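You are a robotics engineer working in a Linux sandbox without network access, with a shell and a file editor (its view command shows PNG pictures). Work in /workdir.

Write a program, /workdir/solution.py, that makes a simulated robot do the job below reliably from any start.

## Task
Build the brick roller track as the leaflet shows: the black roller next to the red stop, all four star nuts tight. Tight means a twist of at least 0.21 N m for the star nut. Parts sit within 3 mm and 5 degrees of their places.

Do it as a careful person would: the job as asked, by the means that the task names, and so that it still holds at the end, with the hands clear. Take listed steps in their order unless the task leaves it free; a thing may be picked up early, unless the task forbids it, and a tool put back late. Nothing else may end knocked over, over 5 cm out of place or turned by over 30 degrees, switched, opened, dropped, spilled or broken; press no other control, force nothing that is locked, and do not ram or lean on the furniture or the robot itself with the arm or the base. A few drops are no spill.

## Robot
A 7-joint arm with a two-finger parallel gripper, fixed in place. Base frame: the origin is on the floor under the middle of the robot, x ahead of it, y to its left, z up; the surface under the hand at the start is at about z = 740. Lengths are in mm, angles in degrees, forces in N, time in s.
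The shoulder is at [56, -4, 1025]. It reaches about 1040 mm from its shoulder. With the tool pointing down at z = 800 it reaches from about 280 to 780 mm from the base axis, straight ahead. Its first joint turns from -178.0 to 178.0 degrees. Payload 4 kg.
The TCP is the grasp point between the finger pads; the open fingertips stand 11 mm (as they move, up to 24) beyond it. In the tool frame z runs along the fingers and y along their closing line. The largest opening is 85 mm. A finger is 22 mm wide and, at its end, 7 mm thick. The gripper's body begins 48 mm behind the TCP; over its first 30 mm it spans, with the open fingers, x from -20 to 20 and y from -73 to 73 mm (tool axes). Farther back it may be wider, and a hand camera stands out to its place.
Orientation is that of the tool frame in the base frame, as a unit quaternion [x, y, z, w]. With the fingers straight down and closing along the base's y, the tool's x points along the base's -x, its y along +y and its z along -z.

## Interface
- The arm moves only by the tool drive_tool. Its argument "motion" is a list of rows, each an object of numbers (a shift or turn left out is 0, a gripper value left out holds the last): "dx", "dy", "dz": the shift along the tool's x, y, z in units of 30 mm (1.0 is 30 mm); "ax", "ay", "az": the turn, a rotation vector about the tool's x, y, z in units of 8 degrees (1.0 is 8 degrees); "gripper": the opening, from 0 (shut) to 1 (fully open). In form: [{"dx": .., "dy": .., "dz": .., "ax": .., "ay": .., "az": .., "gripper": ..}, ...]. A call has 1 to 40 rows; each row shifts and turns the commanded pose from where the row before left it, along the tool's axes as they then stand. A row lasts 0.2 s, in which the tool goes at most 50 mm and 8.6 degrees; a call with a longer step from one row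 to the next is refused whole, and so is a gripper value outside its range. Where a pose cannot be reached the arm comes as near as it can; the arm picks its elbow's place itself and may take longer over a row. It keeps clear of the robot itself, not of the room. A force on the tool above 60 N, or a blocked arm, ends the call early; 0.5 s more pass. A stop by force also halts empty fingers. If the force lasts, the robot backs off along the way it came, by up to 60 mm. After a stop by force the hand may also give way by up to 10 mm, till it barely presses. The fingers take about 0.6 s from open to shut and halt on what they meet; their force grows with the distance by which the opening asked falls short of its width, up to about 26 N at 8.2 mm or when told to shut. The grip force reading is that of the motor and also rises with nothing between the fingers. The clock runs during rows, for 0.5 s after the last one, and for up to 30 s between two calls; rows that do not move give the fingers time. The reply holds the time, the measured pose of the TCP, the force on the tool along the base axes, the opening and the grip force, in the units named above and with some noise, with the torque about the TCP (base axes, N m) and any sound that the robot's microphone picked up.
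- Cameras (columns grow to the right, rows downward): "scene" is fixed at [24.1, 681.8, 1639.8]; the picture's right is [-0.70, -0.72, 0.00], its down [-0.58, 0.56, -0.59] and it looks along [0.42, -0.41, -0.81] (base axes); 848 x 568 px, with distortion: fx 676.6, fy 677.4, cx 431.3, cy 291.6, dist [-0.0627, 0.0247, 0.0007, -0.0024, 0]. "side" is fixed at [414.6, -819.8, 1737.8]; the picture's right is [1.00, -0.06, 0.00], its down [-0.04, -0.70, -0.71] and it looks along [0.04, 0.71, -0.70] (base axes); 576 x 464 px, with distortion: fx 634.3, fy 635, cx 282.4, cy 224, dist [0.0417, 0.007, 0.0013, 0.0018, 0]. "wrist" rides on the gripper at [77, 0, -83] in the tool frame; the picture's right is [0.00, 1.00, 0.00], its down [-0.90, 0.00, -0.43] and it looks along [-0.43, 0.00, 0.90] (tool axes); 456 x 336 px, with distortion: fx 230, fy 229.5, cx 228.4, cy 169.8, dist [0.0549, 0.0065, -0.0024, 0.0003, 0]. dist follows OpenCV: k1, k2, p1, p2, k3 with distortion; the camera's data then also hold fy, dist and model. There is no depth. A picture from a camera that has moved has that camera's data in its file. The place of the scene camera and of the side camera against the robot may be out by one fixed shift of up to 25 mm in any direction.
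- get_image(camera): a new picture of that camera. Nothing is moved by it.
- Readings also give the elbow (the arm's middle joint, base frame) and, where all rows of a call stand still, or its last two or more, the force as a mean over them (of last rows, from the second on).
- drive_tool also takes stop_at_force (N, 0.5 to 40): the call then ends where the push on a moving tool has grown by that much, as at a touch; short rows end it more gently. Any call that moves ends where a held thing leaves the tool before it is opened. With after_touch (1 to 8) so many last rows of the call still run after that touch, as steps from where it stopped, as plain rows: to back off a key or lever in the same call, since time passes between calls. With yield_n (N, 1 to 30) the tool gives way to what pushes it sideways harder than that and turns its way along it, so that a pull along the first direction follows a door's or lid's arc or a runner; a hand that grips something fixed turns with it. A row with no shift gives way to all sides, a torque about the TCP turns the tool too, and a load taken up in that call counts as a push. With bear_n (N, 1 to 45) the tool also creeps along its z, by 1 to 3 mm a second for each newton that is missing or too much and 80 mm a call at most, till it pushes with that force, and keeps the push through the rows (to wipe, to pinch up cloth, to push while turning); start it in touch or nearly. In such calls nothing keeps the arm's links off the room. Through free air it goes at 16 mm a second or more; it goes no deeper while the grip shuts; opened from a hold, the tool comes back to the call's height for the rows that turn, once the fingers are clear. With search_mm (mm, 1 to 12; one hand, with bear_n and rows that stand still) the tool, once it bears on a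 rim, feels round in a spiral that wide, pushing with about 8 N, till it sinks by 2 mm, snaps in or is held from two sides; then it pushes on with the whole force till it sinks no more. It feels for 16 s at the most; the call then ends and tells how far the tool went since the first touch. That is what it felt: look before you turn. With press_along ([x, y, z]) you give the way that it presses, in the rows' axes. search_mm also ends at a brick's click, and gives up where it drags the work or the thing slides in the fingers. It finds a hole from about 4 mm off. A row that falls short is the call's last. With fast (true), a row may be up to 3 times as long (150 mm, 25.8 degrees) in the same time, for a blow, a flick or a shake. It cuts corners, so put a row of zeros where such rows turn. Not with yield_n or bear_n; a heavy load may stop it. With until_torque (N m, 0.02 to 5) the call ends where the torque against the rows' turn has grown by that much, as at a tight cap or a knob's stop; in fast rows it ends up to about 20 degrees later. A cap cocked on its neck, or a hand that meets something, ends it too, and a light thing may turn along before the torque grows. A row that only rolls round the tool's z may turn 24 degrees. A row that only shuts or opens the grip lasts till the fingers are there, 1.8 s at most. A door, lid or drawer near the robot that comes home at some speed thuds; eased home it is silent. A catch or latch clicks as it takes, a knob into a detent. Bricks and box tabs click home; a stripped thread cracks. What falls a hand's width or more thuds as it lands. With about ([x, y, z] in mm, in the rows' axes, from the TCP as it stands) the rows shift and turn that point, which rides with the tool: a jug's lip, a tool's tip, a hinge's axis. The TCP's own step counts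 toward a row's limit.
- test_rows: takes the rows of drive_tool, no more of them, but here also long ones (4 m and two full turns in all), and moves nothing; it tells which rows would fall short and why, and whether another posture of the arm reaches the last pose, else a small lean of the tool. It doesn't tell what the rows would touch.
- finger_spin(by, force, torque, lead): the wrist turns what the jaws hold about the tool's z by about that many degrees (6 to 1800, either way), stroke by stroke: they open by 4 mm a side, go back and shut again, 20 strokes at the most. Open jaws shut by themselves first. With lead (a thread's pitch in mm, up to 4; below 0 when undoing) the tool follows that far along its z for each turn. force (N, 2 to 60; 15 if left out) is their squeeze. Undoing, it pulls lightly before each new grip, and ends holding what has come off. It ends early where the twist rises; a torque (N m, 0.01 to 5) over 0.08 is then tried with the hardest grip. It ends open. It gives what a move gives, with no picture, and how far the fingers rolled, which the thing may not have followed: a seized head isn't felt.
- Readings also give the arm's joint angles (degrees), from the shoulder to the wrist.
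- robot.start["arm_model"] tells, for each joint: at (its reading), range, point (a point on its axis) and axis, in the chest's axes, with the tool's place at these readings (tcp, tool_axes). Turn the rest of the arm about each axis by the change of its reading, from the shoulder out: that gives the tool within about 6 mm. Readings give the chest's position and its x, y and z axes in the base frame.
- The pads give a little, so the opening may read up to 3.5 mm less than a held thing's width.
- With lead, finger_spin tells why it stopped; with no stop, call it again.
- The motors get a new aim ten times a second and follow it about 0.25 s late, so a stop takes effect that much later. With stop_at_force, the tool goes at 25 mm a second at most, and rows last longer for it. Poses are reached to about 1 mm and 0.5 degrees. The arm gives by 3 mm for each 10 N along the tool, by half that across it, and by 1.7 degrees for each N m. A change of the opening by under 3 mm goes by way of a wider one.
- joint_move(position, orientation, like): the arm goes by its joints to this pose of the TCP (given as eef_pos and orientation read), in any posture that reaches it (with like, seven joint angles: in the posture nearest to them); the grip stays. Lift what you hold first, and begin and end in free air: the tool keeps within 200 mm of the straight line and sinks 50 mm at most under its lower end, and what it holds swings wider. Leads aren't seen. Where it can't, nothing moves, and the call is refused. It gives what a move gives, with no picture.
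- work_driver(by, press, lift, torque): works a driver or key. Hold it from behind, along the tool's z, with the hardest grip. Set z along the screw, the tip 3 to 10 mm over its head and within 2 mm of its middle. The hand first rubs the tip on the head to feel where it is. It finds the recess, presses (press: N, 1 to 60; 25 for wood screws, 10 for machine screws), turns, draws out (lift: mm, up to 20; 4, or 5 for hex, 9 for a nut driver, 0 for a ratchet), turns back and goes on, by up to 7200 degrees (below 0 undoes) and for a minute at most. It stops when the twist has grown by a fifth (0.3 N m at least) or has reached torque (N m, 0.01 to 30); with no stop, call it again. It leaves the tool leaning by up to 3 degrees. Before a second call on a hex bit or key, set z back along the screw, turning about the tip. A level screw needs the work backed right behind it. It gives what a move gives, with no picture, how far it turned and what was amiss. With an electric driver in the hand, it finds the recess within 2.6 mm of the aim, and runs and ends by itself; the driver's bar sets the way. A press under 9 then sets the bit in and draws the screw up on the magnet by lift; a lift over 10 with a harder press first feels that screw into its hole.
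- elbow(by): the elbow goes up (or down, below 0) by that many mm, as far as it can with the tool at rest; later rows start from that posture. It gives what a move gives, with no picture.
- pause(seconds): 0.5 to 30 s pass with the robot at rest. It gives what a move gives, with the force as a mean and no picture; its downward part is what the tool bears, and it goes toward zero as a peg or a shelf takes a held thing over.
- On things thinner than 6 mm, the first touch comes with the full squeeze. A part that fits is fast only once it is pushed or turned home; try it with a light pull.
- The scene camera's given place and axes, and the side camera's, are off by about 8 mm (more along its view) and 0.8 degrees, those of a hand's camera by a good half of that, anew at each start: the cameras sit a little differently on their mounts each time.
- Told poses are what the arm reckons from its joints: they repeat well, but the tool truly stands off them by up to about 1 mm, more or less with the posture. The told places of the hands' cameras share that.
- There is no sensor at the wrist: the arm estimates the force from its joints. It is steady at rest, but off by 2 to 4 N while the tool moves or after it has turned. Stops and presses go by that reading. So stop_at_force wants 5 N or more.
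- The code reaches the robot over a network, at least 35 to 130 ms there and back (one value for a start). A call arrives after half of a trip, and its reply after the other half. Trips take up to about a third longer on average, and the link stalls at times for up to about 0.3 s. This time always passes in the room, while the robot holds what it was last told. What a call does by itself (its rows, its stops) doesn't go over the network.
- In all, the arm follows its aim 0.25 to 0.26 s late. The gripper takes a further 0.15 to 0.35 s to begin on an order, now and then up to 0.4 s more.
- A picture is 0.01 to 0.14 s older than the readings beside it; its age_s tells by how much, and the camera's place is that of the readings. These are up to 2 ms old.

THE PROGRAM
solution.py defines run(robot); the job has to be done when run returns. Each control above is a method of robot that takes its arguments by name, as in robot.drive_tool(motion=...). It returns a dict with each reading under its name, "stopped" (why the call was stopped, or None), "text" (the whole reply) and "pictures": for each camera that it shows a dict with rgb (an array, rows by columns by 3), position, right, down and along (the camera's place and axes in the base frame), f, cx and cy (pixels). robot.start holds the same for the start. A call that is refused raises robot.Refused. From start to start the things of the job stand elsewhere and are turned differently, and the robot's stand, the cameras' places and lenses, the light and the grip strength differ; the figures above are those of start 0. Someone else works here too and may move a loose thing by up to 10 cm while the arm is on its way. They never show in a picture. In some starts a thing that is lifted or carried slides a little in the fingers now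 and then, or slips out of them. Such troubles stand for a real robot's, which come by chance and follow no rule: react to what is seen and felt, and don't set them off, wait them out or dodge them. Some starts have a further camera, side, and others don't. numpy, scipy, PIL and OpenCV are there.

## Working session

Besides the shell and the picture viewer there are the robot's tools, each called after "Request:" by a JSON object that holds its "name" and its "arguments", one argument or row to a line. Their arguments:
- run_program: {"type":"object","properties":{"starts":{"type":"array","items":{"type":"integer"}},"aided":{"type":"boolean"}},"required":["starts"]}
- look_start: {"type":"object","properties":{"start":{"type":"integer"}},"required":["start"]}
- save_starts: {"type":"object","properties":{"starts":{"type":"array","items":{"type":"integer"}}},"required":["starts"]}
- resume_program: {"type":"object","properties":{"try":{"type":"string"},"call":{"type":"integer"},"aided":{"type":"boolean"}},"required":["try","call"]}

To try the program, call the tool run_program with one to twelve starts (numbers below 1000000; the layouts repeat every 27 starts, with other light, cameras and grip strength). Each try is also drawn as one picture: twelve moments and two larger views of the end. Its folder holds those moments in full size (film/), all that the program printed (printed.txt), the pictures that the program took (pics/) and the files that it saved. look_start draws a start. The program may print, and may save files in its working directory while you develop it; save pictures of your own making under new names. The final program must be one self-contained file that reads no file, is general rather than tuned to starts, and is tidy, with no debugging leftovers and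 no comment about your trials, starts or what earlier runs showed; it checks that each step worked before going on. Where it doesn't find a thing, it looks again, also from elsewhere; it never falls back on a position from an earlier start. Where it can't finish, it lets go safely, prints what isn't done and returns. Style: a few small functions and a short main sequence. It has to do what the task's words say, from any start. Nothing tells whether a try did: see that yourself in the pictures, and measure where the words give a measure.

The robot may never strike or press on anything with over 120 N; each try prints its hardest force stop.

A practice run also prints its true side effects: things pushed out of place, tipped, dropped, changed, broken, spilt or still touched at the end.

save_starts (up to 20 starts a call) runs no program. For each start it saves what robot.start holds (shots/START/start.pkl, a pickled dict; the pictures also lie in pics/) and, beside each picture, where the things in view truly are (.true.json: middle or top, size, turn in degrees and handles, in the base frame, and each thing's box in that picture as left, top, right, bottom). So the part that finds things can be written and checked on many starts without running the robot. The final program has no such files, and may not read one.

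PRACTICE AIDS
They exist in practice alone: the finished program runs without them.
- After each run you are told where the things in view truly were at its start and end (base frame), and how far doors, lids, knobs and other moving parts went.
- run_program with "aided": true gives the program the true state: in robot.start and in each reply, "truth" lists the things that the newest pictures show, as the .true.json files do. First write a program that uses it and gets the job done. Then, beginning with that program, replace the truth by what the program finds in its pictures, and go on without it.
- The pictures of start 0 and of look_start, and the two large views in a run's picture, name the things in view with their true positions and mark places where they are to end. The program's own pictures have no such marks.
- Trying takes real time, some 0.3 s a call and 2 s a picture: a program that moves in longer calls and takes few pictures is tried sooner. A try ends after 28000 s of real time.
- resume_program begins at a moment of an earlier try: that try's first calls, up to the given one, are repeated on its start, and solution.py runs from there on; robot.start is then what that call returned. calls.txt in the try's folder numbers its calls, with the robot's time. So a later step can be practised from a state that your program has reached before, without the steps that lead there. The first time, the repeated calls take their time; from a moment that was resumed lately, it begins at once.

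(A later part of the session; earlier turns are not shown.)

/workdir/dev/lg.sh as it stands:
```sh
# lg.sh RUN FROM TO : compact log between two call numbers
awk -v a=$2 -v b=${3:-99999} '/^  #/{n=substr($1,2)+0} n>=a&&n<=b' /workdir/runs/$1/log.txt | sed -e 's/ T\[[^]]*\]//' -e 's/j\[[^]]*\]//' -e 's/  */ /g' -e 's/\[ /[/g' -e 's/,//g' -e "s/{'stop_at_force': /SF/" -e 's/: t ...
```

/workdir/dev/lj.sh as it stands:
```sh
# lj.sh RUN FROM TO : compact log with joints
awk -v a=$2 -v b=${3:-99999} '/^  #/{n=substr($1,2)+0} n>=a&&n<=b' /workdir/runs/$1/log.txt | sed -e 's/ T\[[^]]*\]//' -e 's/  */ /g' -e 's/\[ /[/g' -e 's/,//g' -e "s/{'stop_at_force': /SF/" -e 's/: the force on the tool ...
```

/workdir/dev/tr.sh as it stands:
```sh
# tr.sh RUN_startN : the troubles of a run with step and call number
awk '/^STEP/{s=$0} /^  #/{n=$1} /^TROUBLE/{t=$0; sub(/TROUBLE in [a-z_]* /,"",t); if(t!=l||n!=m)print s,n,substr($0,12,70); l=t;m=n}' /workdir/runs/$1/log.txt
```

Request:
{"name": "run_program", "arguments": {
  "starts": [1,2,3,4,8,10,11,12,13,14,15,19],
  "aided": true
}}

```text
start 1: the program ran to its end; ended at 1610 s after 871 calls; force stops 0; side effects: none; picture: runs/029_start1/film.png
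truly, at the start (base frame, mm): track bed middle [715.0, 169.0, 791.0], turned -91.0 degrees; slotted side plate middle [646.0, 372.0, 760.0], turned -1.0 degrees; keeper bar middle [635.0, 437.0, 745.0], turned -2.0 degrees; guide rail middle [664.0, 500.0, 747.0], turned 8.0 degrees; slotted side plate middle [636.0, -61.0, 760.0], turned 2.0 degrees; keeper bar middle [616.0, -115.0, 745.0], turned -6.0 degrees; guide rail middle [647.0, -186.0, 747.0], turned -1.0 degrees; steel roller middle [555.0, 151.0, 759.0], turned -90.0 degrees; steel roller middle [555.0, 99.0, 759.0], turned -90.0 degrees; steel roller middle [555.0, 47.0, 759.0], turned -90.0 degrees; steel roller middle [555.0, 254.0, 759.0], turned -90.0 degrees; brake roller middle [555.0, 203.0, 759.0], turned -90.0 degrees; end stop middle [545.0, -12.0, 775.0], turned -79.0 degrees; spacer middle [581.0, 312.0, 750.0], turned -80.0 degrees; spacer middle [675.0, -244.0, 750.0], turned 28.0 degrees; spacer middle [819.0, 428.0, 750.0], turned 14.0 degrees
truly, at the end (base frame, mm): track bed middle [702.0, 169.0, 791.0], turned -91.0 degrees; slotted side plate middle [764.0, 168.0, 768.0], turned 89.0 degrees; keeper bar middle [764.0, 169.0, 793.0], turned 89.0 degrees; guide rail middle [763.0, 169.0, 825.0], turned 89.0 degrees; slotted side plate middle [639.0, 170.0, 768.0], turned -91.0 degrees; keeper bar middle [640.0, 171.0, 793.0], turned 89.0 degrees; guide rail middle [640.0, 171.0, 825.0], turned 89.0 degrees; steel roller middle [702.0, 222.0, 778.0], turned -91.0 degrees; steel roller middle [703.0, 170.0, 778.0], turned -91.0 degrees; steel roller middle [701.0, 118.0, 778.0], turned -91.0 degrees; steel roller middle [702.0, 273.0, 778.0], turned -91.0 degrees; brake roller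 middle [699.0, 64.0, 778.0], turned -91.0 degrees; end stop middle [700.0, 28.0, 783.0], turned -91.0 degrees; spacer middle [765.0, 304.0, 808.0], turned -11.0 degrees; spacer middle [641.0, 306.0, 808.0], turned -64.0 degrees; spacer middle [762.0, 34.0, 808.0], turned 4.0 degrees
trouble: the spacer is not where it was seen
Stopped (the arm fell short of its way). Not done: 
cpu 31

start 2: the program ran to its end; ended at 1552 s after 843 calls; force stops 0; side effects: none; picture: runs/029_start2/film.png
truly, at the start (base frame, mm): track bed middle [628.0, 200.0, 791.0], turned -90.0 degrees; slotted side plate middle [554.0, 419.0, 760.0], turned 0.0 degrees; keeper bar middle [553.0, 465.0, 745.0], turned 0.0 degrees; guide rail middle [523.0, 529.0, 747.0], turned 179.0 degrees; slotted side plate middle [552.0, -31.0, 760.0], turned 4.0 degrees; keeper bar middle [571.0, -80.0, 745.0], turned 2.0 degrees; guide rail middle [535.0, -135.0, 747.0], turned 3.0 degrees; steel roller middle [455.0, 201.0, 759.0], turned -90.0 degrees; steel roller middle [455.0, 149.0, 759.0], turned -90.0 degrees; steel roller middle [455.0, 97.0, 759.0], turned -90.0 degrees; steel roller middle [455.0, 304.0, 759.0], turned -90.0 degrees; brake roller middle [455.0, 253.0, 759.0], turned -90.0 degrees; end stop middle [421.0, 28.0, 775.0], turned -75.0 degrees; spacer middle [447.0, 360.0, 750.0], turned 104.0 degrees; spacer middle [513.0, -185.0, 750.0], turned -85.0 degrees; spacer middle [719.0, 593.0, 750.0], turned -7.0 degrees
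truly, at the end (base frame, mm): track bed middle [600.0, 200.0, 791.0], turned -90.0 degrees; slotted side plate middle [662.0, 200.0, 768.0], turned -90.0 degrees; keeper bar middle [662.0, 199.0, 793.0], turned -90.0 degrees; guide rail middle [662.0, 201.0, 825.0], turned -90.0 degrees; slotted side plate middle [538.0, 200.0, 768.0], turned -90.0 degrees; keeper bar middle [539.0, 199.0, 793.0], turned -90.0 degrees; guide rail middle [538.0, 200.0, 825.0], turned -90.0 degrees; steel roller middle [600.0, 252.0, 778.0], turned -90.0 degrees; steel roller middle [600.0, 200.0, 778.0], turned -90.0 degrees; steel roller middle [601.0, 148.0, 778.0], turned -90.0 degrees; steel roller middle [600.0, 304.0, 778.0], turned -90.0 degrees; brake roller middle [599.0, 95.0, 778.0], turned -90.0 degrees; end stop middle [601.0, 58.0, 783.0], turned -90.0 degrees; spacer middle [662.0, 336.0, 808.0], turned 11.0 degrees; spacer middle [538.0, 65.0, 808.0], turned -132.0 degrees; spacer middle [663.0, 66.0, 808.0], turned 20.0 degrees
cpu 30

start 3: the program ran to its end; ended at 1092 s after 875 calls; force stops 0; side effects: none; picture: runs/029_start3/film.png
truly, at the start (base frame, mm): track bed middle [620.0, 272.0, 791.0], turned -91.0 degrees; slotted side plate middle [548.0, 525.0, 760.0], turned 0.0 degrees; keeper bar middle [601.0, 566.0, 745.0], turned 0.0 degrees; guide rail middle [446.0, 742.0, 747.0], turned -99.0 degrees; slotted side plate middle [668.0, -130.0, 760.0], turned 178.0 degrees; keeper bar middle [570.0, 17.0, 745.0], turned -3.0 degrees; guide rail middle [551.0, -33.0, 747.0], turned 0.0 degrees; steel roller middle [455.0, 301.0, 759.0], turned -90.0 degrees; steel roller middle [455.0, 249.0, 759.0], turned -90.0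 degrees; steel roller middle [455.0, 197.0, 759.0], turned -90.0 degrees; steel roller middle [455.0, 404.0, 759.0], turned -90.0 degrees; brake roller middle [455.0, 353.0, 759.0], turned -90.0 degrees; end stop middle [418.0, 133.0, 775.0], turned -96.0 degrees; spacer middle [595.0, 722.0, 750.0], turned -144.0 degrees; spacer middle [406.0, 80.0, 750.0], turned 81.0 degrees; spacer middle [499.0, 473.0, 750.0], turned 160.0 degrees
truly, at the end (base frame, mm): track bed middle [601.0, 272.0, 791.0], turned -91.0 degrees; slotted side plate middle [664.0, 271.0, 768.0], turned -91.0 degrees; keeper bar middle [663.0, 272.0, 793.0], turned 89.0 degrees; guide rail middle [539.0, 273.0, 839.0], turned 89.0 degrees; slotted side plate middle [539.0, 274.0, 768.0], turned -91.0 degrees; keeper bar middle [539.0, 273.0, 793.0], turned 89.0 degrees; guide rail middle [539.0, 274.0, 825.0], turned -91.0 degrees; steel roller middle [602.0, 325.0, 778.0], turned -91.0 degrees; steel roller middle [601.0, 273.0, 778.0], turned -91.0 degrees; steel roller middle [599.0, 221.0, 778.0], turned -91.0 degrees; steel roller middle [601.0, 377.0, 778.0], turned -91.0 degrees; brake roller middle [598.0, 168.0, 778.0], turned -91.0 degrees; end stop middle [598.0, 131.0, 783.0], turned -91.0 degrees; spacer middle [661.0, 136.0, 808.0], turned -159.0 degrees; spacer middle [537.0, 139.0, 808.0], turned -9.0 degrees; spacer middle [542.0, 409.0, 808.0], turned 59.0 degrees
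trouble: the guide rail does not go down
trouble: the guide rail does not go down
trouble: no guide rail was found
trouble: no guide rail was found
trouble: no guide rail was found
trouble: no guide rail was found
Stopped (too many tries). Not done: front guide rail, rear guide rail, star nut 1, tightening star nut 1, finding the moved bed, star nut 2, tightening star nut 2, finding the moved bed, star nut 3, tightening star nut 3, finding the moved bed, star nut 4, tightening star nut 4, finding the moved bed
cpu 84

start 4: the program ran to its end; ended at 1852 s after 1002 calls; force stops 0; side effects: none; picture: runs/029_start4/film.png
truly, at the start (base frame, mm): track bed middle [622.0, 142.0, 791.0], turned -89.0 degrees; slotted side plate middle [548.0, 369.0, 760.0], turned 7.0 degrees; keeper bar middle [559.0, 424.0, 745.0], turned 0.0 degrees; guide rail middle [634.0, 473.0, 747.0], turned 179.0 degrees; slotted side plate middle [554.0, -76.0, 760.0], turned 2.0 degrees; keeper bar middle [544.0, -120.0, 745.0], turned -1.0 degrees; guide rail middle [362.0, -260.0, 747.0], turned -89.0 degrees; steel roller middle [455.0, 151.0, 759.0], turned -90.0 degrees; steel roller middle [455.0, 99.0, 759.0], turned -90.0 degrees; steel roller middle [455.0, 47.0, 759.0], turned -90.0 degrees; steel roller middle [455.0, 254.0, 759.0], turned -90.0 degrees; brake roller middle [455.0, 203.0, 759.0], turned -90.0 degrees; end stop middle [448.0, -12.0, 775.0], turned -98.0 degrees; spacer middle [554.0, 624.0, 750.0], turned 156.0 degrees; spacer middle [668.0, -262.0, 750.0], turned 8.0 degrees; spacer middle [416.0, 461.0, 750.0], turned -172.0 degrees
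truly, at the end (base frame, mm): track bed middle [600.0, 142.0, 791.0], turned -90.0 degrees; slotted side plate middle [662.0, 142.0, 768.0], turned -89.0 degrees; keeper bar middle [662.0, 143.0, 793.0], turned 91.0 degrees; guide rail middle [663.0, 142.0, 825.0], turned 90.0 degrees; slotted side plate middle [538.0, 141.0, 768.0], turned -90.0 degrees; keeper bar middle [539.0, 141.0, 793.0], turned -90.0 degrees; guide rail middle [539.0, 141.0, 825.0], turned 90.0 degrees; steel roller middle [601.0, 194.0, 778.0], turned -90.0 degrees; steel roller middle [601.0, 142.0, 778.0], turned -90.0 degrees; steel roller middle [601.0, 90.0, 778.0], turned -90.0 degrees; steel roller middle [600.0, 246.0, 778.0], turned -89.0 degrees; brake roller middle [601.0, 38.0, 778.0], turned -90.0 degrees; end stop middle [602.0, 0.0, 783.0], turned -90.0 degrees; spacer middle [664.0, 8.0, 808.0], turned 108.0 degrees; spacer middle [537.0, 277.0, 808.0], turned -100.0 degrees; spacer middle [661.0, 278.0, 808.0], turned 102.0 degrees
trouble: stopped in row 9: the held thing left the tool; the commanded pose is now the measured one
trouble: the star nut is not where it was seen
trouble: stopped in row 15: the held thing left the tool; the commanded pose is now the measured one
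cpu 52

start 8: the program ran to its end; ended at 963 s after 719 calls; force stops 0; side effects: none; picture: runs/029_start8/film.png
truly, at the start (base frame, mm): track bed middle [570.0, 179.0, 791.0], turned -91.0 degrees; slotted side plate middle [504.0, 424.0, 760.0], turned -2.0 degrees; keeper bar middle [503.0, 684.0, 745.0], turned 173.0 degrees; guide rail middle [498.0, 525.0, 747.0], turned 0.0 degrees; slotted side plate middle [481.0, -36.0, 760.0], turned 0.0 degrees; keeper bar middle [499.0, -83.0, 745.0], turned -3.0 degrees; guide rail middle [586.0, -130.0, 747.0], turned 1.0 degrees; steel roller middle [405.0, 201.0, 759.0], turned -90.0 degrees; steel roller middle [405.0, 149.0, 759.0], turned -90.0 degrees; steel roller middle [405.0, 97.0, 759.0], turned -90.0 degrees; steel roller middle [405.0, 304.0, 759.0], turned -90.0 degrees; brake roller middle [405.0, 253.0, 759.0], turned -90.0 degrees; end stop middle [407.0, 41.0, 775.0], turned -98.0 degrees; spacer middle [550.0, 484.0, 750.0], turned -58.0 degrees; spacer middle [334.0, 9.0, 750.0], turned -83.0 degrees; spacer middle [403.0, 487.0, 750.0], turned 49.0 degrees
truly, at the end (base frame, mm): track bed middle [552.0, 179.0, 791.0], turned -91.0 degrees; slotted side plate middle [614.0, 178.0, 768.0], turned 89.0 degrees; keeper bar middle [503.0, 684.0, 745.0], turned 173.0 degrees; guide rail middle [498.0, 525.0, 747.0], turned 0.0 degrees; slotted side plate middle [489.0, 180.0, 768.0], turned -91.0 degrees; keeper bar middle [493.0, 178.0, 828.0], turned 88.0 degrees; guide rail middle [586.0, -130.0, 747.0], turned 1.0 degrees; steel roller middle [553.0, 232.0, 778.0], turned -91.0 degrees; steel roller middle [552.0, 179.0, 778.0], turned -91.0 degrees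; steel roller middle [552.0, 127.0, 778.0], turned -91.0 degrees; steel roller middle [554.0, 282.0, 778.0], turned -91.0 degrees; brake roller middle [550.0, 75.0, 778.0], turned -91.0 degrees; end stop middle [550.0, 37.0, 783.0], turned -90.0 degrees; spacer middle [334.0, 9.0, 750.0], turned -83.0 degrees; spacer middle [403.0, 487.0, 750.0], turned 49.0 degrees; spacer middle [415.0, -323.0, 750.0], turned -155.0 degrees
trouble: the keeper bar does not go down
trouble: the keeper bar does not go down
trouble: no keeper bar was found
trouble: no keeper bar was found
trouble: no keeper bar was found
trouble: no keeper bar was found
Stopped (too many tries). Not done: front keeper bar, rear keeper bar, spacer 1, spacer 2, spacer 3, spacer 4, front guide rail, rear guide rail, star nut 1, tightening star nut 1, finding the moved bed, star nut 2, tightening star nut 2, finding the moved bed, star nut 3, tightening star nut 3, finding the moved bed, star nut 4, tightening star nut 4, finding the moved bed
cpu 132

start 10: the program ran to its end; ended at 874 s after 659 calls; force stops 0; side effects: none; picture: runs/029_start10/film.png
truly, at the start (base frame, mm): track bed middle [572.0, 286.0, 791.0], turned -90.0 degrees; slotted side plate middle [452.0, 501.0, 760.0], turned 175.0 degrees; keeper bar middle [515.0, 575.0, 745.0], turned -5.0 degrees; guide rail middle [607.0, 666.0, 747.0], turned 5.0 degrees; slotted side plate middle [485.0, 70.0, 760.0], turned -1.0 degrees; keeper bar middle [513.0, 25.0, 745.0], turned -1.0 degrees; guide rail middle [550.0, -17.0, 747.0], turned 1.0 degrees; steel roller middle [405.0, 301.0, 759.0], turned -90.0 degrees; steel roller middle [405.0, 249.0, 759.0], turned -90.0 degrees; steel roller middle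 [405.0, 197.0, 759.0], turned -90.0 degrees; steel roller middle [405.0, 404.0, 759.0], turned -90.0 degrees; brake roller middle [405.0, 353.0, 759.0], turned -90.0 degrees; end stop middle [401.0, 134.0, 775.0], turned -102.0 degrees; spacer middle [301.0, 372.0, 750.0], turned -60.0 degrees; spacer middle [321.0, -24.0, 750.0], turned -180.0 degrees; spacer middle [428.0, 694.0, 750.0], turned -145.0 degrees
truly, at the end (base frame, mm): track bed middle [551.0, 285.0, 791.0], turned -89.0 degrees; slotted side plate middle [613.0, 286.0, 768.0], turned -89.0 degrees; keeper bar middle [613.0, 287.0, 793.0], turned 91.0 degrees; guide rail middle [485.0, -188.0, 747.0], turned -158.0 degrees; slotted side plate middle [489.0, 284.0, 768.0], turned -89.0 degrees; keeper bar middle [489.0, 285.0, 793.0], turned 91.0 degrees; guide rail middle [489.0, 285.0, 825.0], turned -89.0 degrees; steel roller middle [549.0, 338.0, 778.0], turned -89.0 degrees; steel roller middle [553.0, 286.0, 778.0], turned -89.0 degrees; steel roller middle [553.0, 234.0, 778.0], turned -89.0 degrees; steel roller middle [548.0, 389.0, 778.0], turned -89.0 degrees; brake roller middle [551.0, 181.0, 778.0], turned -89.0 degrees; end stop middle [553.0, 143.0, 783.0], turned -89.0 degrees; spacer middle [489.0, 420.0, 808.0], turned -157.0 degrees; spacer middle [491.0, 149.0, 808.0], turned 133.0 degrees; spacer middle [615.0, 151.0, 808.0], turned -175.0 degrees
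trouble: stopped in row 5: the held thing left the tool; the commanded pose is now the measured one
trouble: the guide rail does not go down
trouble: the guide rail does not go down
trouble: the held thing left the tool; the commanded pose is now the measured one
trouble: the arm fell short of its way
trouble: the arm fell short of its way
Stopped (too many tries). Not done: front guide rail, rear guide rail, star nut 1, tightening star nut 1, finding the moved bed, star nut 2, tightening star nut 2, finding the moved bed, star nut 3, tightening star nut 3, finding the moved bed, star nut 4, tightening star nut 4, finding the moved bed
cpu 52

start 11: the program ran to its end; ended at 1049 s after 728 calls; force stops 2, the hardest at 60 N; side effects: none; picture: runs/029_start11/film.png
truly, at the start (base frame, mm): track bed middle [577.0, 299.0, 791.0], turned -90.0 degrees; slotted side plate middle [518.0, 564.0, 760.0], turned 10.0 degrees; keeper bar middle [486.0, 682.0, 745.0], turned 0.0 degrees; guide rail middle [511.0, 642.0, 747.0], turned 1.0 degrees; slotted side plate middle [497.0, 68.0, 760.0], turned 0.0 degrees; keeper bar middle [575.0, 23.0, 745.0], turned -2.0 degrees; guide rail middle [598.0, -40.0, 747.0], turned -8.0 degrees; steel roller middle [405.0, 301.0, 759.0], turned -90.0 degrees; steel roller middle [405.0, 249.0, 759.0], turned -90.0 degrees; steel roller middle [405.0, 197.0, 759.0], turned -90.0 degrees; steel roller middle [405.0, 404.0, 759.0], turned -90.0 degrees; brake roller middle [405.0, 353.0, 759.0], turned -90.0 degrees; end stop middle [434.0, 128.0, 775.0], turned -115.0 degrees; spacer middle [489.0, 754.0, 750.0], turned -11.0 degrees; spacer middle [455.0, -106.0, 750.0], turned 114.0 degrees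; spacer middle [398.0, 476.0, 750.0], turned 96.0 degrees
truly, at the end (base frame, mm): track bed middle [548.0, 298.0, 791.0], turned -91.0 degrees; slotted side plate middle [610.0, 297.0, 768.0], turned -91.0 degrees; keeper bar middle [610.0, 298.0, 793.0], turned 89.0 degrees; guide rail middle [610.0, 298.0, 825.0], turned 89.0 degrees; slotted side plate middle [486.0, 299.0, 768.0], turned -91.0 degrees; keeper bar middle [486.0, 298.0, 793.0], turned 89.0 degrees; guide rail middle [487.0, 299.0, 825.0], turned 89.0 degrees; steel roller middle [549.0, 350.0, 778.0], turned -91.0 degrees; steel roller middle [549.0, 298.0, 778.0], turned -91.0 degrees; steel roller middle [550.0, 246.0, 778.0], turned -91.0 degrees; steel roller middle [549.0, 402.0, 778.0], turned -91.0 degrees; brake roller middle [548.0, 194.0, 778.0], turned 89.0 degrees; end stop middle [547.0, 157.0, 783.0], turned -91.0 degrees; spacer middle [609.0, 163.0, 808.0], turned -77.0 degrees; spacer middle [612.0, 433.0, 808.0], turned 6.0 degrees; spacer middle [488.0, 434.0, 808.0], turned 3.0 degrees
trouble: the guide rail is not where it was seen
trouble: stopped in row 13: the force on the tool passed its limit at 60 N (the readings are from after the stop); the commanded pose is now the measured one
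trouble: stopped in row 2: the arm was blocked (hand on something outside); the commanded pose is now the measured one
trouble: stopped in row 14: the arm was blocked (hand on something outside); the commanded pose is now the measured one
trouble: stopped in row 13: the arm was blocked; the commanded pose is now the measured one
trouble: stopped in row 13: the arm was blocked (hand on something outside); the commanded pose is now the measured one
trouble: stopped in row 13: the force on the tool passed its limit at 60 N (the readings are from after the stop); the commanded pose is now the measured one
Stopped (too many tries). Not done: star nut 2, tightening star nut 2, finding the moved bed, star nut 3, tightening star nut 3, finding the moved bed, star nut 4, tightening star nut 4, finding the moved bed
cpu 34

start 12: the program ran to its end; ended at 2217 s after 1565 calls; force stops 0; side effects: none; picture: runs/029_start12/film.png
truly, at the start (base frame, mm): track bed middle [673.0, 272.0, 791.0], turned -92.0 degrees; slotted side plate middle [586.0, 472.0, 760.0], turned -1.0 degrees; keeper bar middle [567.0, 528.0, 745.0], turned 6.0 degrees; guide rail middle [668.0, 601.0, 747.0], turned -6.0 degrees; slotted side plate middle [572.0, 27.0, 760.0], turned 0.0 degrees; keeper bar middle [603.0, -32.0, 745.0], turned 1.0 degrees; guide rail middle [586.0, -80.0, 747.0], turned -2.0 degrees; steel roller middle [505.0, 251.0, 759.0], turned -90.0 degrees; steel roller middle [505.0, 199.0, 759.0], turned -90.0 degrees; steel roller middle [505.0, 147.0, 759.0], turned -90.0 degrees; steel roller middle [505.0, 354.0, 759.0], turned -90.0 degrees; brake roller middle [505.0, 303.0, 759.0], turned -90.0 degrees; end stop middle [545.0,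 77.0, 775.0], turned -95.0 degrees; spacer middle [434.0, 618.0, 750.0], turned -162.0 degrees; spacer middle [440.0, 90.0, 750.0], turned 146.0 degrees; spacer middle [481.0, 595.0, 750.0], turned -87.0 degrees
truly, at the end (base frame, mm): track bed middle [655.0, 272.0, 791.0], turned -92.0 degrees; slotted side plate middle [593.0, 274.0, 768.0], turned -92.0 degrees; keeper bar middle [716.0, 270.0, 793.0], turned 88.0 degrees; guide rail middle [716.0, 270.0, 825.0], turned 88.0 degrees; slotted side plate middle [716.0, 270.0, 768.0], turned 88.0 degrees; keeper bar middle [593.0, 274.0, 793.0], turned 88.0 degrees; guide rail middle [593.0, 274.0, 825.0], turned 88.0 degrees; steel roller middle [657.0, 325.0, 778.0], turned -92.0 degrees; steel roller middle [653.0, 273.0, 778.0], turned -92.0 degrees; steel roller middle [652.0, 221.0, 778.0], turned -92.0 degrees; steel roller middle [659.0, 377.0, 778.0], turned -92.0 degrees; brake roller middle [651.0, 168.0, 778.0], turned -92.0 degrees; end stop middle [650.0, 129.0, 783.0], turned -92.0 degrees; spacer middle [721.0, 405.0, 808.0], turned -156.0 degrees; spacer middle [589.0, 139.0, 808.0], turned 56.0 degrees; spacer middle [598.0, 409.0, 808.0], turned -136.0 degrees
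trouble: stopped in row 1: the held thing left the tool; the commanded pose is now the measured one
trouble: the track bed is not where it was seen
trouble: the guide rail does not go onto its seat
trouble: stopped in row 10: the held thing left the tool; the commanded pose is now the measured one
trouble: no star nut was found
trouble: no star nut was found
trouble: no star nut was found
trouble: no star nut was found
trouble: no star nut was found
trouble: no star nut was found
Stopped (too many tries). Not done: star nut 4, tightening star nut 4, finding the moved bed
cpu 68

start 13: the program ran to its end; ended at 1534 s after 835 calls; force stops 0; side effects: none; picture: runs/029_start13/film.png
truly, at the start (base frame, mm): track bed middle [678.0, 200.0, 791.0], turned -90.0 degrees; slotted side plate middle [597.0, 422.0, 760.0], turned 5.0 degrees; keeper bar middle [628.0, 479.0, 745.0], turned 1.0 degrees; guide rail middle [450.0, 654.0, 747.0], turned 88.0 degrees; slotted side plate middle [412.0, 221.0, 760.0], turned 91.0 degrees; keeper bar middle [673.0, -101.0, 745.0], turned -6.0 degrees; guide rail middle [671.0, -192.0, 747.0], turned -2.0 degrees; steel roller middle [505.0, 201.0, 759.0], turned -90.0 degrees; steel roller middle [505.0, 149.0, 759.0], turned -90.0 degrees; steel roller middle [505.0, 97.0, 759.0], turned -90.0 degrees; steel roller middle [505.0, 304.0, 759.0], turned -90.0 degrees; brake roller middle [505.0, 253.0, 759.0], turned -90.0 degrees; end stop middle [517.0, 36.0, 775.0], turned -78.0 degrees; spacer middle [568.0, 355.0, 750.0], turned -115.0 degrees; spacer middle [429.0, -43.0, 750.0], turned -23.0 degrees; spacer middle [852.0, 583.0, 750.0], turned 1.0 degrees
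truly, at the end (base frame, mm): track bed middle [658.0, 200.0, 791.0], turned -90.0 degrees; slotted side plate middle [720.0, 200.0, 768.0], turned 90.0 degrees; keeper bar middle [720.0, 201.0, 793.0], turned 90.0 degrees; guide rail middle [720.0, 200.0, 825.0], turned 90.0 degrees; slotted side plate middle [596.0, 201.0, 768.0], turned -90.0 degrees; keeper bar middle [596.0, 201.0, 793.0], turned 90.0 degrees; guide rail middle [596.0, 201.0, 825.0], turned 90.0 degrees; steel roller middle [659.0, 253.0, 778.0], turned -90.0 degrees; steel roller middle [658.0, 201.0, 778.0], turned -90.0 degrees; steel roller middle [658.0, 149.0, 778.0], turned -90.0 degrees; steel roller middle [660.0, 305.0, 778.0], turned -90.0 degrees; brake roller middle [656.0, 97.0, 778.0], turned 90.0 degrees; end stop middle [657.0, 58.0, 783.0], turned -90.0 degrees; spacer middle [596.0, 336.0, 808.0], turned 159.0 degrees; spacer middle [594.0, 66.0, 808.0], turned -96.0 degrees; spacer middle [719.0, 65.0, 808.0], turned 174.0 degrees
cpu 32

start 14: the program ran to its end; ended at 1527 s after 842 calls; force stops 0; side effects: none; picture: runs/029_start14/film.png
truly, at the start (base frame, mm): track bed middle [569.0, 237.0, 791.0], turned -89.0 degrees; slotted side plate middle [478.0, 474.0, 760.0], turned -5.0 degrees; keeper bar middle [505.0, 533.0, 745.0], turned -1.0 degrees; guide rail middle [503.0, 582.0, 747.0], turned -2.0 degrees; slotted side plate middle [501.0, 30.0, 760.0], turned 2.0 degrees; keeper bar middle [479.0, -17.0, 745.0], turned -2.0 degrees; guide rail middle [551.0, -75.0, 747.0], turned -5.0 degrees; steel roller middle [405.0, 251.0, 759.0], turned -90.0 degrees; steel roller middle [405.0, 199.0, 759.0], turned -90.0 degrees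; steel roller middle [405.0, 147.0, 759.0], turned -90.0 degrees; steel roller middle [405.0, 354.0, 759.0], turned -90.0 degrees; brake roller middle [405.0, 303.0, 759.0], turned -90.0 degrees; end stop middle [417.0, 105.0, 775.0], turned -90.0 degrees; spacer middle [631.0, 739.0, 750.0], turned 63.0 degrees; spacer middle [413.0, -220.0, 750.0], turned 88.0 degrees; spacer middle [753.0, 651.0, 750.0], turned 10.0 degrees
truly, at the end (base frame, mm): track bed middle [552.0, 237.0, 791.0], turned -89.0 degrees; slotted side plate middle [613.0, 237.0, 768.0], turned 91.0 degrees; keeper bar middle [613.0, 238.0, 793.0], turned -89.0 degrees; guide rail middle [614.0, 237.0, 825.0], turned 91.0 degrees; slotted side plate middle [489.0, 236.0, 768.0], turned -89.0 degrees; keeper bar middle [490.0, 235.0, 793.0], turned 91.0 degrees; guide rail middle [489.0, 235.0, 825.0], turned 91.0 degrees; steel roller middle [552.0, 288.0, 778.0], turned -89.0 degrees; steel roller middle [553.0, 237.0, 778.0], turned -89.0 degrees; steel roller middle [552.0, 185.0, 778.0], turned -89.0 degrees; steel roller middle [550.0, 340.0, 778.0], turned -89.0 degrees; brake roller middle [552.0, 132.0, 778.0], turned -89.0 degrees; end stop middle [554.0, 95.0, 783.0], turned -89.0 degrees; spacer middle [487.0, 371.0, 808.0], turned -22.0 degrees; spacer middle [612.0, 372.0, 808.0], turned 3.0 degrees; spacer middle [615.0, 103.0, 808.0], turned -178.0 degrees
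cpu 31

start 15: the program ran to its end; ended at 596 s after 457 calls; force stops 0; side effects: none; picture: runs/029_start15/film.png
truly, at the start (base frame, mm): track bed middle [625.0, 292.0, 791.0], turned -89.0 degrees; slotted side plate middle [526.0, 546.0, 760.0], turned -7.0 degrees; keeper bar middle [577.0, 779.0, 745.0], turned 178.0 degrees; guide rail middle [589.0, 621.0, 747.0], turned 8.0 degrees; slotted side plate middle [635.0, 60.0, 760.0], turned 0.0 degrees; keeper bar middle [558.0, 14.0, 745.0], turned 2.0 degrees; guide rail middle [556.0, -34.0, 747.0], turned 0.0 degrees; steel roller middle [455.0, 301.0, 759.0], turned -90.0 degrees; steel roller middle [455.0, 249.0, 759.0], turned -90.0 degrees; steel roller middle [455.0, 197.0, 759.0], turned -90.0 degrees; steel roller middle [455.0, 404.0, 759.0], turned -90.0 degrees; brake roller middle [455.0, 353.0, 759.0], turned -90.0 degrees; end stop middle [443.0, 123.0, 775.0], turned -100.0 degrees; spacer middle [600.0, 701.0, 750.0], turned 128.0 degrees; spacer middle [517.0, 129.0, 750.0], turned 141.0 degrees; spacer middle [409.0, 492.0, 750.0], turned 104.0 degrees
truly, at the end (base frame, mm): track bed middle [603.0, 292.0, 791.0], turned -88.0 degrees; slotted side plate middle [665.0, 294.0, 768.0], turned 92.0 degrees; keeper bar middle [577.0, 779.0, 745.0], turned 178.0 degrees; guide rail middle [589.0, 621.0, 747.0], turned 8.0 degrees; slotted side plate middle [541.0, 290.0, 768.0], turned -88.0 degrees; keeper bar middle [541.0, 290.0, 793.0], turned -88.0 degrees; guide rail middle [556.0, -34.0, 747.0], turned 0.0 degrees; steel roller middle [601.0, 344.0, 778.0], turned -88.0 degrees; steel roller middle [604.0, 292.0, 778.0], turned -88.0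 degrees; steel roller middle [605.0, 240.0, 778.0], turned -88.0 degrees; steel roller middle [600.0, 396.0, 778.0], turned -88.0 degrees; brake roller middle [605.0, 187.0, 778.0], turned -88.0 degrees; end stop middle [608.0, 150.0, 783.0], turned -88.0 degrees; spacer middle [600.0, 701.0, 750.0], turned 128.0 degrees; spacer middle [517.0, 129.0, 750.0], turned 141.0 degrees; spacer middle [409.0, 492.0, 750.0], turned 104.0 degrees
trouble: the keeper bar cannot be taken where it lies
trouble: the keeper bar cannot be taken where it lies
trouble: the keeper bar cannot be taken where it lies
trouble: the keeper bar cannot be taken where it lies
trouble: the keeper bar cannot be taken where it lies
trouble: the keeper bar cannot be taken where it lies
Stopped (too many tries). Not done: rear keeper bar, spacer 1, spacer 2, spacer 3, spacer 4, front guide rail, rear guide rail, star nut 1, tightening star nut 1, finding the moved bed, star nut 2, tightening star nut 2, finding the moved bed, star nut 3, tightening star nut 3, finding the moved bed, star nut 4, tightening star nut 4, finding the moved bed
cpu 51

start 19: the program ran to its end; ended at 1725 s after 986 calls; force stops 0; side effects: none; picture: runs/029_start19/film.png
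truly, at the start (base frame, mm): track bed middle [670.0, 199.0, 791.0], turned -91.0 degrees; slotted side plate middle [564.0, 416.0, 760.0], turned -2.0 degrees; keeper bar middle [582.0, 463.0, 745.0], turned -2.0 degrees; guide rail middle [621.0, 530.0, 747.0], turned -5.0 degrees; slotted side plate middle [577.0, -16.0, 760.0], turned -2.0 degrees; keeper bar middle [609.0, -80.0, 745.0], turned -177.0 degrees; guide rail middle [615.0, -121.0, 747.0], turned 0.0 degrees; steel roller middle [505.0, 201.0, 759.0], turned -90.0 degrees; steel roller middle [505.0, 149.0, 759.0], turned -90.0 degrees; steel roller middle [505.0, 97.0, 759.0], turned -90.0 degrees; steel roller middle [505.0, 304.0, 759.0], turned -90.0 degrees; brake roller middle [505.0, 253.0, 759.0], turned -90.0 degrees; end stop middle [504.0, 44.0, 775.0], turned -84.0 degrees; spacer middle [621.0, 596.0, 750.0], turned -116.0 degrees; spacer middle [754.0, -229.0, 750.0], turned -92.0 degrees; spacer middle [584.0, 623.0, 750.0], turned 179.0 degrees
truly, at the end (base frame, mm): track bed middle [650.0, 199.0, 791.0], turned -91.0 degrees; slotted side plate middle [712.0, 198.0, 768.0], turned 89.0 degrees; keeper bar middle [712.0, 199.0, 793.0], turned 89.0 degrees; guide rail middle [712.0, 199.0, 825.0], turned 89.0 degrees; slotted side plate middle [588.0, 200.0, 768.0], turned 89.0 degrees; keeper bar middle [588.0, 200.0, 793.0], turned 89.0 degrees; guide rail middle [588.0, 199.0, 825.0], turned -91.0 degrees; steel roller middle [649.0, 252.0, 778.0], turned -91.0 degrees; steel roller middle [650.0, 199.0, 778.0], turned -91.0 degrees; steel roller middle [649.0, 147.0, 778.0], turned -91.0 degrees; steel roller middle [652.0, 304.0, 778.0], turned -91.0 degrees; brake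 roller middle [647.0, 95.0, 778.0], turned 89.0 degrees; end stop middle [648.0, 57.0, 783.0], turned -91.0 degrees; spacer middle [710.0, 64.0, 808.0], turned -145.0 degrees; spacer middle [714.0, 333.0, 808.0], turned -72.0 degrees; spacer middle [590.0, 335.0, 808.0], turned 90.0 degrees
trouble: stopped in row 1: the held thing left the tool; the commanded pose is now the measured one
trouble: stopped in row 7: the held thing left the tool; the commanded pose is now the measured one
trouble: stopped in row 24: the held thing left the tool; the commanded pose is now the measured one
cpu 41
```

```bash
cd /workdir; for s in 3 8 10; do n=$(sh dev/tr.sh 029_start$s | grep "not go down" | head -1 | sed -e 's/.*#\([0-9]*\).*/\1/'); echo "=== $s"; sh dev/lg.sh 029_start$s $((n-26)) $((n+3)) | cut -c1-120; done
```

```text
=== 3
 #363 5 t458 [549.0 -33.1 767.9] F[3.4 1.7 -1.1] w29.9 SF12} 
 fit rail q0.93 d [-0. -0.1 0. 0. 0. -0.1] at [551.1 -33.1 747. ] -0.3 err [0.1 -0.1 0. ]
 #365 1 t460 [549.1 -33.0 768.1] F[3.3 1.9 -1.2] w18.0 
 #366 5 t461 [549.6 -33.0 807.3] F[4.0 1.6 -1.5] w18.0 
 fit rail hand q1.00 d [0. -0.1 0.7 -0. 1.7 0.1] at [551.8 -32.9 786.9] -0.3 err [-0.2 -0.9 0.9]
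 #369 17 t465 [538.8 274.4 881.2] F[0.3 1.9 -0.2] w18.0 
 lineup
 fit rail hand q0.50 d [0. 0.2 1.4 0. 1.7 -0. ] at [538.4 272.6 862.1] -91.3 err [0.4 -1.4 2.1]
 #371 3 t467 [538.7 274.6 873.8] F[1.7 3.1 2.3] w18.0 
 #372 3 t468 [539.1 274.6 873.3] F[-0.3 3.0 3.6] w18.0 
 #373 6 t469 [539.1 274.1 870.4] F[0.3 -2.1 0.1] w18.0 SF12} stopped in row 5
 fit rail hand q0.60 d [0. 0.4 1.7 0. 1.4 -0.1] at [538.6 272.9 852.9] -91.4 err [-0.4 -2.1 2.9]
 #375 3 t471 [539.3 275.0 873.0] F[-0.3 -0.6 -0.7] w18.0 
 lineup
 fit rail hand q0.63 d [0. 0.3 1.4 0. 1.3 -0. ] at [538.9 273.7 856.9] -91.2 err [-0.1 -1.3 4.9]
 #377 3 t472 [539.4 272.2 870.5] F[-0.7 -0.4 0.5] w18.0 
 #378 3 t473 [538.7 271.8 869.8] F[-0.1 -1.1 1.8] w18.0 
 #379 6 t475 [539.0 271.8 858.1] F[2.1 -1.6 -1.6] w18.0 SF12} 
 fit rail hand q0.75 d [0. 0.2 1. 0. 0.8 -0. ] at [538.9 271.1 843. ] -91.3 err [-0.1 -1.9 5. ]
 off [[-0.2 -2.1 19.8] [0.4 -2.1 16.2]] defl [0.1 -0.3 -0. ]
 #381 4 t476 [539.0 272.4 845.6] F[2.0 -2.3 0.7] w18.0 SF15} stopped in row 4
 #382 3 t478 [539.0 272.4 845.6] F[1.8 -1.9 0.1] w18.0 
 fit rail hand q0.73 d [0. 0.3 0.8 0. 0.7 -0. ] at [538.8 271.7 831.3] -91.2 err [-0.2 -2.3 6.3]
 #384 3 t479 [539.0 272.4 845.6] F[0.0 0.5 0.2] w18.0 SF15} stopped in row 3
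 #385 3 t480 [539.0 272.4 845.6] F[-0.2 0.8 0.2] w18.0 
 fit rail hand q0.69 d [0. 0.3 0.5 0. 0.2 -0. ] at [538.8 271.7 831.7] -91.2 err [-0.2 -2.3 6.7]
 #387 3 t482 [539.1 272.4 845.6] F[-0.3 1.2 1.0] w18.0 SF15} stopped in row 3
 #388 3 t483 [539.1 272.4 845.6] F[-0.3 1.5 0.7] w18.0 
 fit rail hand q0.77 d [0. 0.3 0.5 0. 0.3 -0. ] at [538.9 271.7 831.8] -91.2 err [-0.1 -2.3 6.8]
TROUBLE in press_home the guide rail does not go down
 #390 6 t485 [539.3 272.5 875.3] F[0.0 -1.5 -1.1] w18.0 SF20} 
 #391 1 t486 [539.3 272.4 875.1] F[0.6 -1.3 -1.4] w18.0 
=== 8
 #235 14 t309 [521.5 -85.2 838.7] F[-0.5 2.5 0.4] w27.6 
 fit bar q1.00 d [-0.4 0.3 0. 0. 0. -0.1] at [498.8 -83.6 745. ] 176.9 err [-0.2 -0.6 0. ]
 #237 3 t310 [520.2 -84.8 797.6] F[-0.2 2.1 -0.9] w27.6 
 fit bar q0.80 d [0.2 3.8 0. 0. 0. 0.2] at [499. -79.8 745. ] 177.1 err [-86. 2.2 0. ]
 #239 5 t312 [520.5 -80.7 767.2] F[-0.7 -0.3 0.0] w27.6 SF12} 
 fit bar q1.00 d [0. 0.5 0. 0. 0. 0.1] at [499. -79.3 745. ] 177.2 err [-86. 2.7 0. ]
 #241 1 t314 [520.7 -80.8 767.5] F[-0.5 -0.1 0.1] w16.0 
 #242 5 t315 [520.9 -81.2 807.0] F[-0.4 0.0 -0.4] w16.0 
 fit bar hand q1.00 d [-0. 0.2 0.4 0. 0.6 0.2] at [499.2 -80.4 784.7] 177.1 err [-85.8 2.6 0.7]
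 #245 17 t319 [489.5 201.0 881.5] F[0.3 0.2 0.6] w16.0 
 lineup
 fit bar hand q0.75 d [0. 0.2 0.5 0. 0.2 -0.2] at [489.3 179.2 859.5] -91.0 err [-0.7 -86.8 0.5]
 #247 3 t321 [490.0 201.0 875.5] F[0.6 0.7 3.0] w16.0 
 #248 3 t322 [490.1 200.9 875.1] F[0.9 0.6 3.2] w16.0 
 #249 3 t323 [490.1 200.9 874.7] F[0.8 -0.1 3.2] w16.0 
 #250 3 t324 [489.5 200.0 874.2] F[0.8 -0.2 2.6] w16.0 
 #251 3 t325 [489.1 200.9 873.4] F[0.5 -0.2 2.6] w16.0 
 #252 6 t327 [489.1 201.3 861.4] F[0.8 2.1 3.5] w16.0 SF12} 
 fit bar hand q0.46 d [0. -0.3 0.8 -0. 1.3 0.3] at [488.5 179.6 839.3] -90.6 err [-1.5 -86.4 -8.7]
 off [[-0.9 0.7 43.7] [-0.5 0.6 49.0]] defl [-0.6 0.5 -1. ]
 #254 6 t329 [488.2 199.7 839.1] F[-0.7 -3.1 0.4] w16.0 SF15} stopped in row 3
 #255 3 t330 [488.8 200.6 839.1] F[-1.6 -2.5 -1.2] w16.0 
 fit bar hand q0.00 d [0. -0.6 1. -0. 0.8 0.2] at [487.9 178.8 817.9] -90.6 err [-1.1 -84.2 -16.1]
 #257 4 t332 [488.9 200.6 839.1] F[0.1 -0.2 1.3] w16.0 SF15} stopped in row 2
 #258 3 t333 [488.9 200.6 839.1] F[-0.2 0.0 1.1] w16.0 
 fit bar hand q0.00 d [0. -0.4 0.6 -0. 0.3 0.1] at [488.2 178.7 817.7] -90.6 err [-0.8 -84.3 -16.3]
 #260 4 t334 [489.1 200.5 839.1] F[-0.8 -1.0 -0.2] w16.0 SF15} stopped in row 2
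 #261 3 t336 [489.0 200.6 839.1] F[-0.3 -0.9 -1.1] w16.0 
 fit bar hand q0.00 d [0. -0.5 0.8 -0. 0.6 0.1] at [488.2 178.8 817.8] -90.7 err [-0.8 -84.2 -16.2]
TROUBLE in press_home the keeper bar does not go down
 #263 6 t338 [488.9 200.8 868.7] F[1.7 -0.6 1.0] w16.0 SF20} 
=== 10
 #413 3 t546 [546.7 -14.8 797.3] F[0.5 0.5 -0.2] w29.6 
 fit rail q0.99 d [-0. 0.4 0. 0. 0. 0. ] at [549.6 -15.3 747. ] 0.5 err [-0.4 0.7 0. ]
 #415 4 t548 [548.0 -15.5 767.6] F[-1.0 -0.3 -0.8] w29.6 SF12} 
 fit rail q1.00 d [0. -0. 0. 0. 0. -0.1] at [549.6 -15.3 747. ] 0.4 err [-0.4 0.7 0. ]
 #417 1 t550 [548.0 -15.5 767.8] F[-1.3 -0.4 -0.5] w17.9 
 #418 5 t551 [547.2 -15.5 807.5] F[0.3 -1.7 -1.6] w17.9 
 fit rail hand q1.00 d [0. 0.1 1. -0. 1.7 -0.1] at [549. -15.6 787.7] 0.6 err [-0. 0.4 0.7]
 #421 17 t556 [488.2 286.0 879.8] F[-0.6 0.3 -1.4] w17.9 
 lineup
 fit rail hand q0.74 d [0. 0.4 1.2 0. 1. -0.1] at [487.9 284.7 861.1] -89.0 err [-1.1 -0.3 2.1]
 #423 3 t557 [488.4 286.0 872.9] F[-1.9 -0.9 -1.1] w17.9 
 #424 6 t559 [488.4 286.1 860.5] F[1.0 -3.3 1.4] w17.9 SF12} 
 fit rail hand q0.83 d [0. 0.6 1.5 0. 1.8 -0. ] at [487.8 284.9 843.3] -89.5 err [-1.2 -0.1 3.3]
 #426 6 t561 [487.8 286.9 872.7] F[-0.1 -0.2 -1.2] w17.9 
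 lineup
 fit rail hand q0.79 d [0. 0.4 0.8 0. 0.6 -0.1] at [487.4 285.7 856.3] -89.5 err [-0.6 -0.3 4.3]
 #428 3 t562 [488.5 283.7 870.6] F[1.3 2.3 -2.5] w17.9 
 #429 6 t564 [488.8 284.0 858.2] F[0.4 2.5 1.9] w17.9 SF12} 
 fit rail hand q0.83 d [0. 0.5 0.3 0. 0.6 0. ] at [488.3 283.4 842. ] -89.3 err [-0.7 -0.6 5. ]
 off [[0.3 -1.6 17.5] [0.5 -1.6 16.0]] defl [0.4 0.3 -0.3]
 #431 4 t566 [489.3 283.9 846.1] F[-1.2 0.2 1.2] w17.9 SF15} stopped in row 4
 #432 3 t567 [489.1 283.9 846.1] F[-2.0 -1.0 1.3] w17.9 
 fit rail hand q0.81 d [0. 0.5 1.1 0. 1.1 -0.1] at [488.6 283.3 830.7] -89.4 err [-1.4 -0.7 5.7]
 #434 3 t568 [489.3 283.9 846.0] F[-0.3 -0.4 0.7] w17.9 SF15} stopped in row 3
 #435 3 t570 [489.3 283.9 846.0] F[-0.3 -0.1 0.2] w17.9 
 fit rail hand q0.89 d [0. 0.5 0.6 0. 0.6 -0.1] at [488.8 283.3 831.2] -89.3 err [-1.2 -0.7 6.2]
 #437 3 t571 [489.4 283.9 846.0] F[0.7 1.1 -0.4] w17.9 SF15} stopped in row 2
 #438 3 t572 [489.4 283.9 846.0] F[0.6 1.3 -0.6] w17.9 
 fit rail hand q0.89 d [0. 0.6 0.2 0. 0.5 -0. ] at [488.8 283.3 831.5] -89.3 err [-1.2 -0.7 6.5]
TROUBLE in press_home the guide rail does not go down
 #440 6 t575 [489.6 284.1 875.3] F[0.3 -0.2 -2.0] w17.9 SF20} 
 #441 1 t576 [490.4 284.5 875.2] F[1.2 -0.6 -1.1] w17.9 
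```

```bash
cd /workdir; sh dev/tr.sh 029_start11 | cut -c1-110; n=$(sh dev/tr.sh 029_start11 | grep "force on" | head -1 | sed -e 's/.*#\([0-9]*\).*/\1/'); sh dev/lj.sh 029_start11 $((n-12)) $((n+3)) | cut -c1-130; echo; sh dev/tr.sh 029_start12 | cut -c1-110 | head -6; sh dev/tr.sh 029_start10 | cut -c1-110
```

```text
STEP 361 front guide rail #365 look_closely the guide rail is not where it was seen
STEP 555 star nut 2 #557 travel stopped in row 13: the force on the tool passed its limit at 60
STEP 555 star nut 2 #560 free_hand stopped in row 2: the arm was blocked (hand on something out
STEP 555 star nut 2 #602 travel stopped in row 14: the arm was blocked (hand on something outsi
STEP 555 star nut 2 #644 travel stopped in row 13: the arm was blocked; the commanded pose is n
STEP 555 star nut 2 #686 travel stopped in row 13: the arm was blocked (hand on something outsi
STEP 555 star nut 2 #728 travel stopped in row 13: the force on the tool passed its limit at 60
STEP 555 star nut 2 #728 persist too many tries
 #545 4 t824 [477.3 239.5 914.3] F[-2.4 2.0 -0.4] w85.3 j[-8 32 -20 108 -45 44 115] 
 #548 16 t828 [437.8 298.8 963.0] F[-0.6 0.2 0.6] w85.3 j[100 32 73 108 -25 42 -20] 
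 #551 5 t830 [467.9 298.5 954.6] F[-0.4 0.4 0.3] w85.3 j[72 37 58 88 -31 68 -10] 
 #554 17 t834 [497.7 328.2 943.4] F[0.0 -0.6 0.1] w85.3 j[69 68 79 47 -37 108 -106] 
 fit bed q0.97 d [-0.7 -0.5 0. 0. 0. 0.1] at [547.3 297.3 744. ] -90.7 err [-0.7 -0.7 0. ]
STEP 555 star nut 2
 plan 0.0s star nut [711.82 -150.32 749.5 ] cost -45 tilt 10/10 swing 0 head -295/-236 hold [-1.09 0. 19.28]
 #557 15 t837 [699.7 -122.7 875.5] F[0.4 -0.2 0.1] w44.1 j[12 69 69 44 -50 92 -85] stopped in row 13
TROUBLE in travel stopped in row 13
TROUBLE in pick stopped in row 13
TROUBLE in fetch stopped in row 13
 #558 1 t838 [700.6 -123.7 875.4] F[0.8 -0.1 0.3] w44.1 j[12 69 69 44 -50 92 -85] 
 #559 1 t839 [700.8 -123.7 875.4] F[1.3 0.1 0.7] w52.1 j[12 69 69 44 -50 91 -85] 
 #560 4 t841 [684.1 -122.2 876.2] F[-0.5 0.3 -0.3] w52.1 j[14 67 69 48 -48 91 -83] stopped in row 2: the arm was blocked (hand on 
TROUBLE in free_hand stopped in row 2: the arm was blocked (hand on something outside); the commanded pose is now the measured one

STEP 239 roller 5 #251 travel stopped in row 1: the held thing left the tool; the commanded p
STEP 308 front keeper bar #331 enter the track bed is not where it was seen
STEP 586 rear guide rail #710 enter the guide rail does not go onto its seat
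STEP 991 star nut 3 #1003 travel stopped in row 10: the held thing left the tool; the commanded 
STEP 1189 star nut 4 #1188 fetch no star nut was found
STEP 1189 star nut 4 #1264 fetch no star nut was found
STEP 361 front guide rail #370 pick stopped in row 5: the held thing left the tool; the commanded pos
STEP 361 front guide rail #438 press_home the guide rail does not go down
STEP 361 front guide rail #549 press_home the guide rail does not go down
STEP 361 front guide rail #653 unwind the held thing left the tool; the commanded pose is now the mea
STEP 361 front guide rail #656 free_hand the arm fell short of its way
STEP 361 front guide rail #659 free_hand the arm fell short of its way
STEP 361 front guide rail #659 persist too many tries
```

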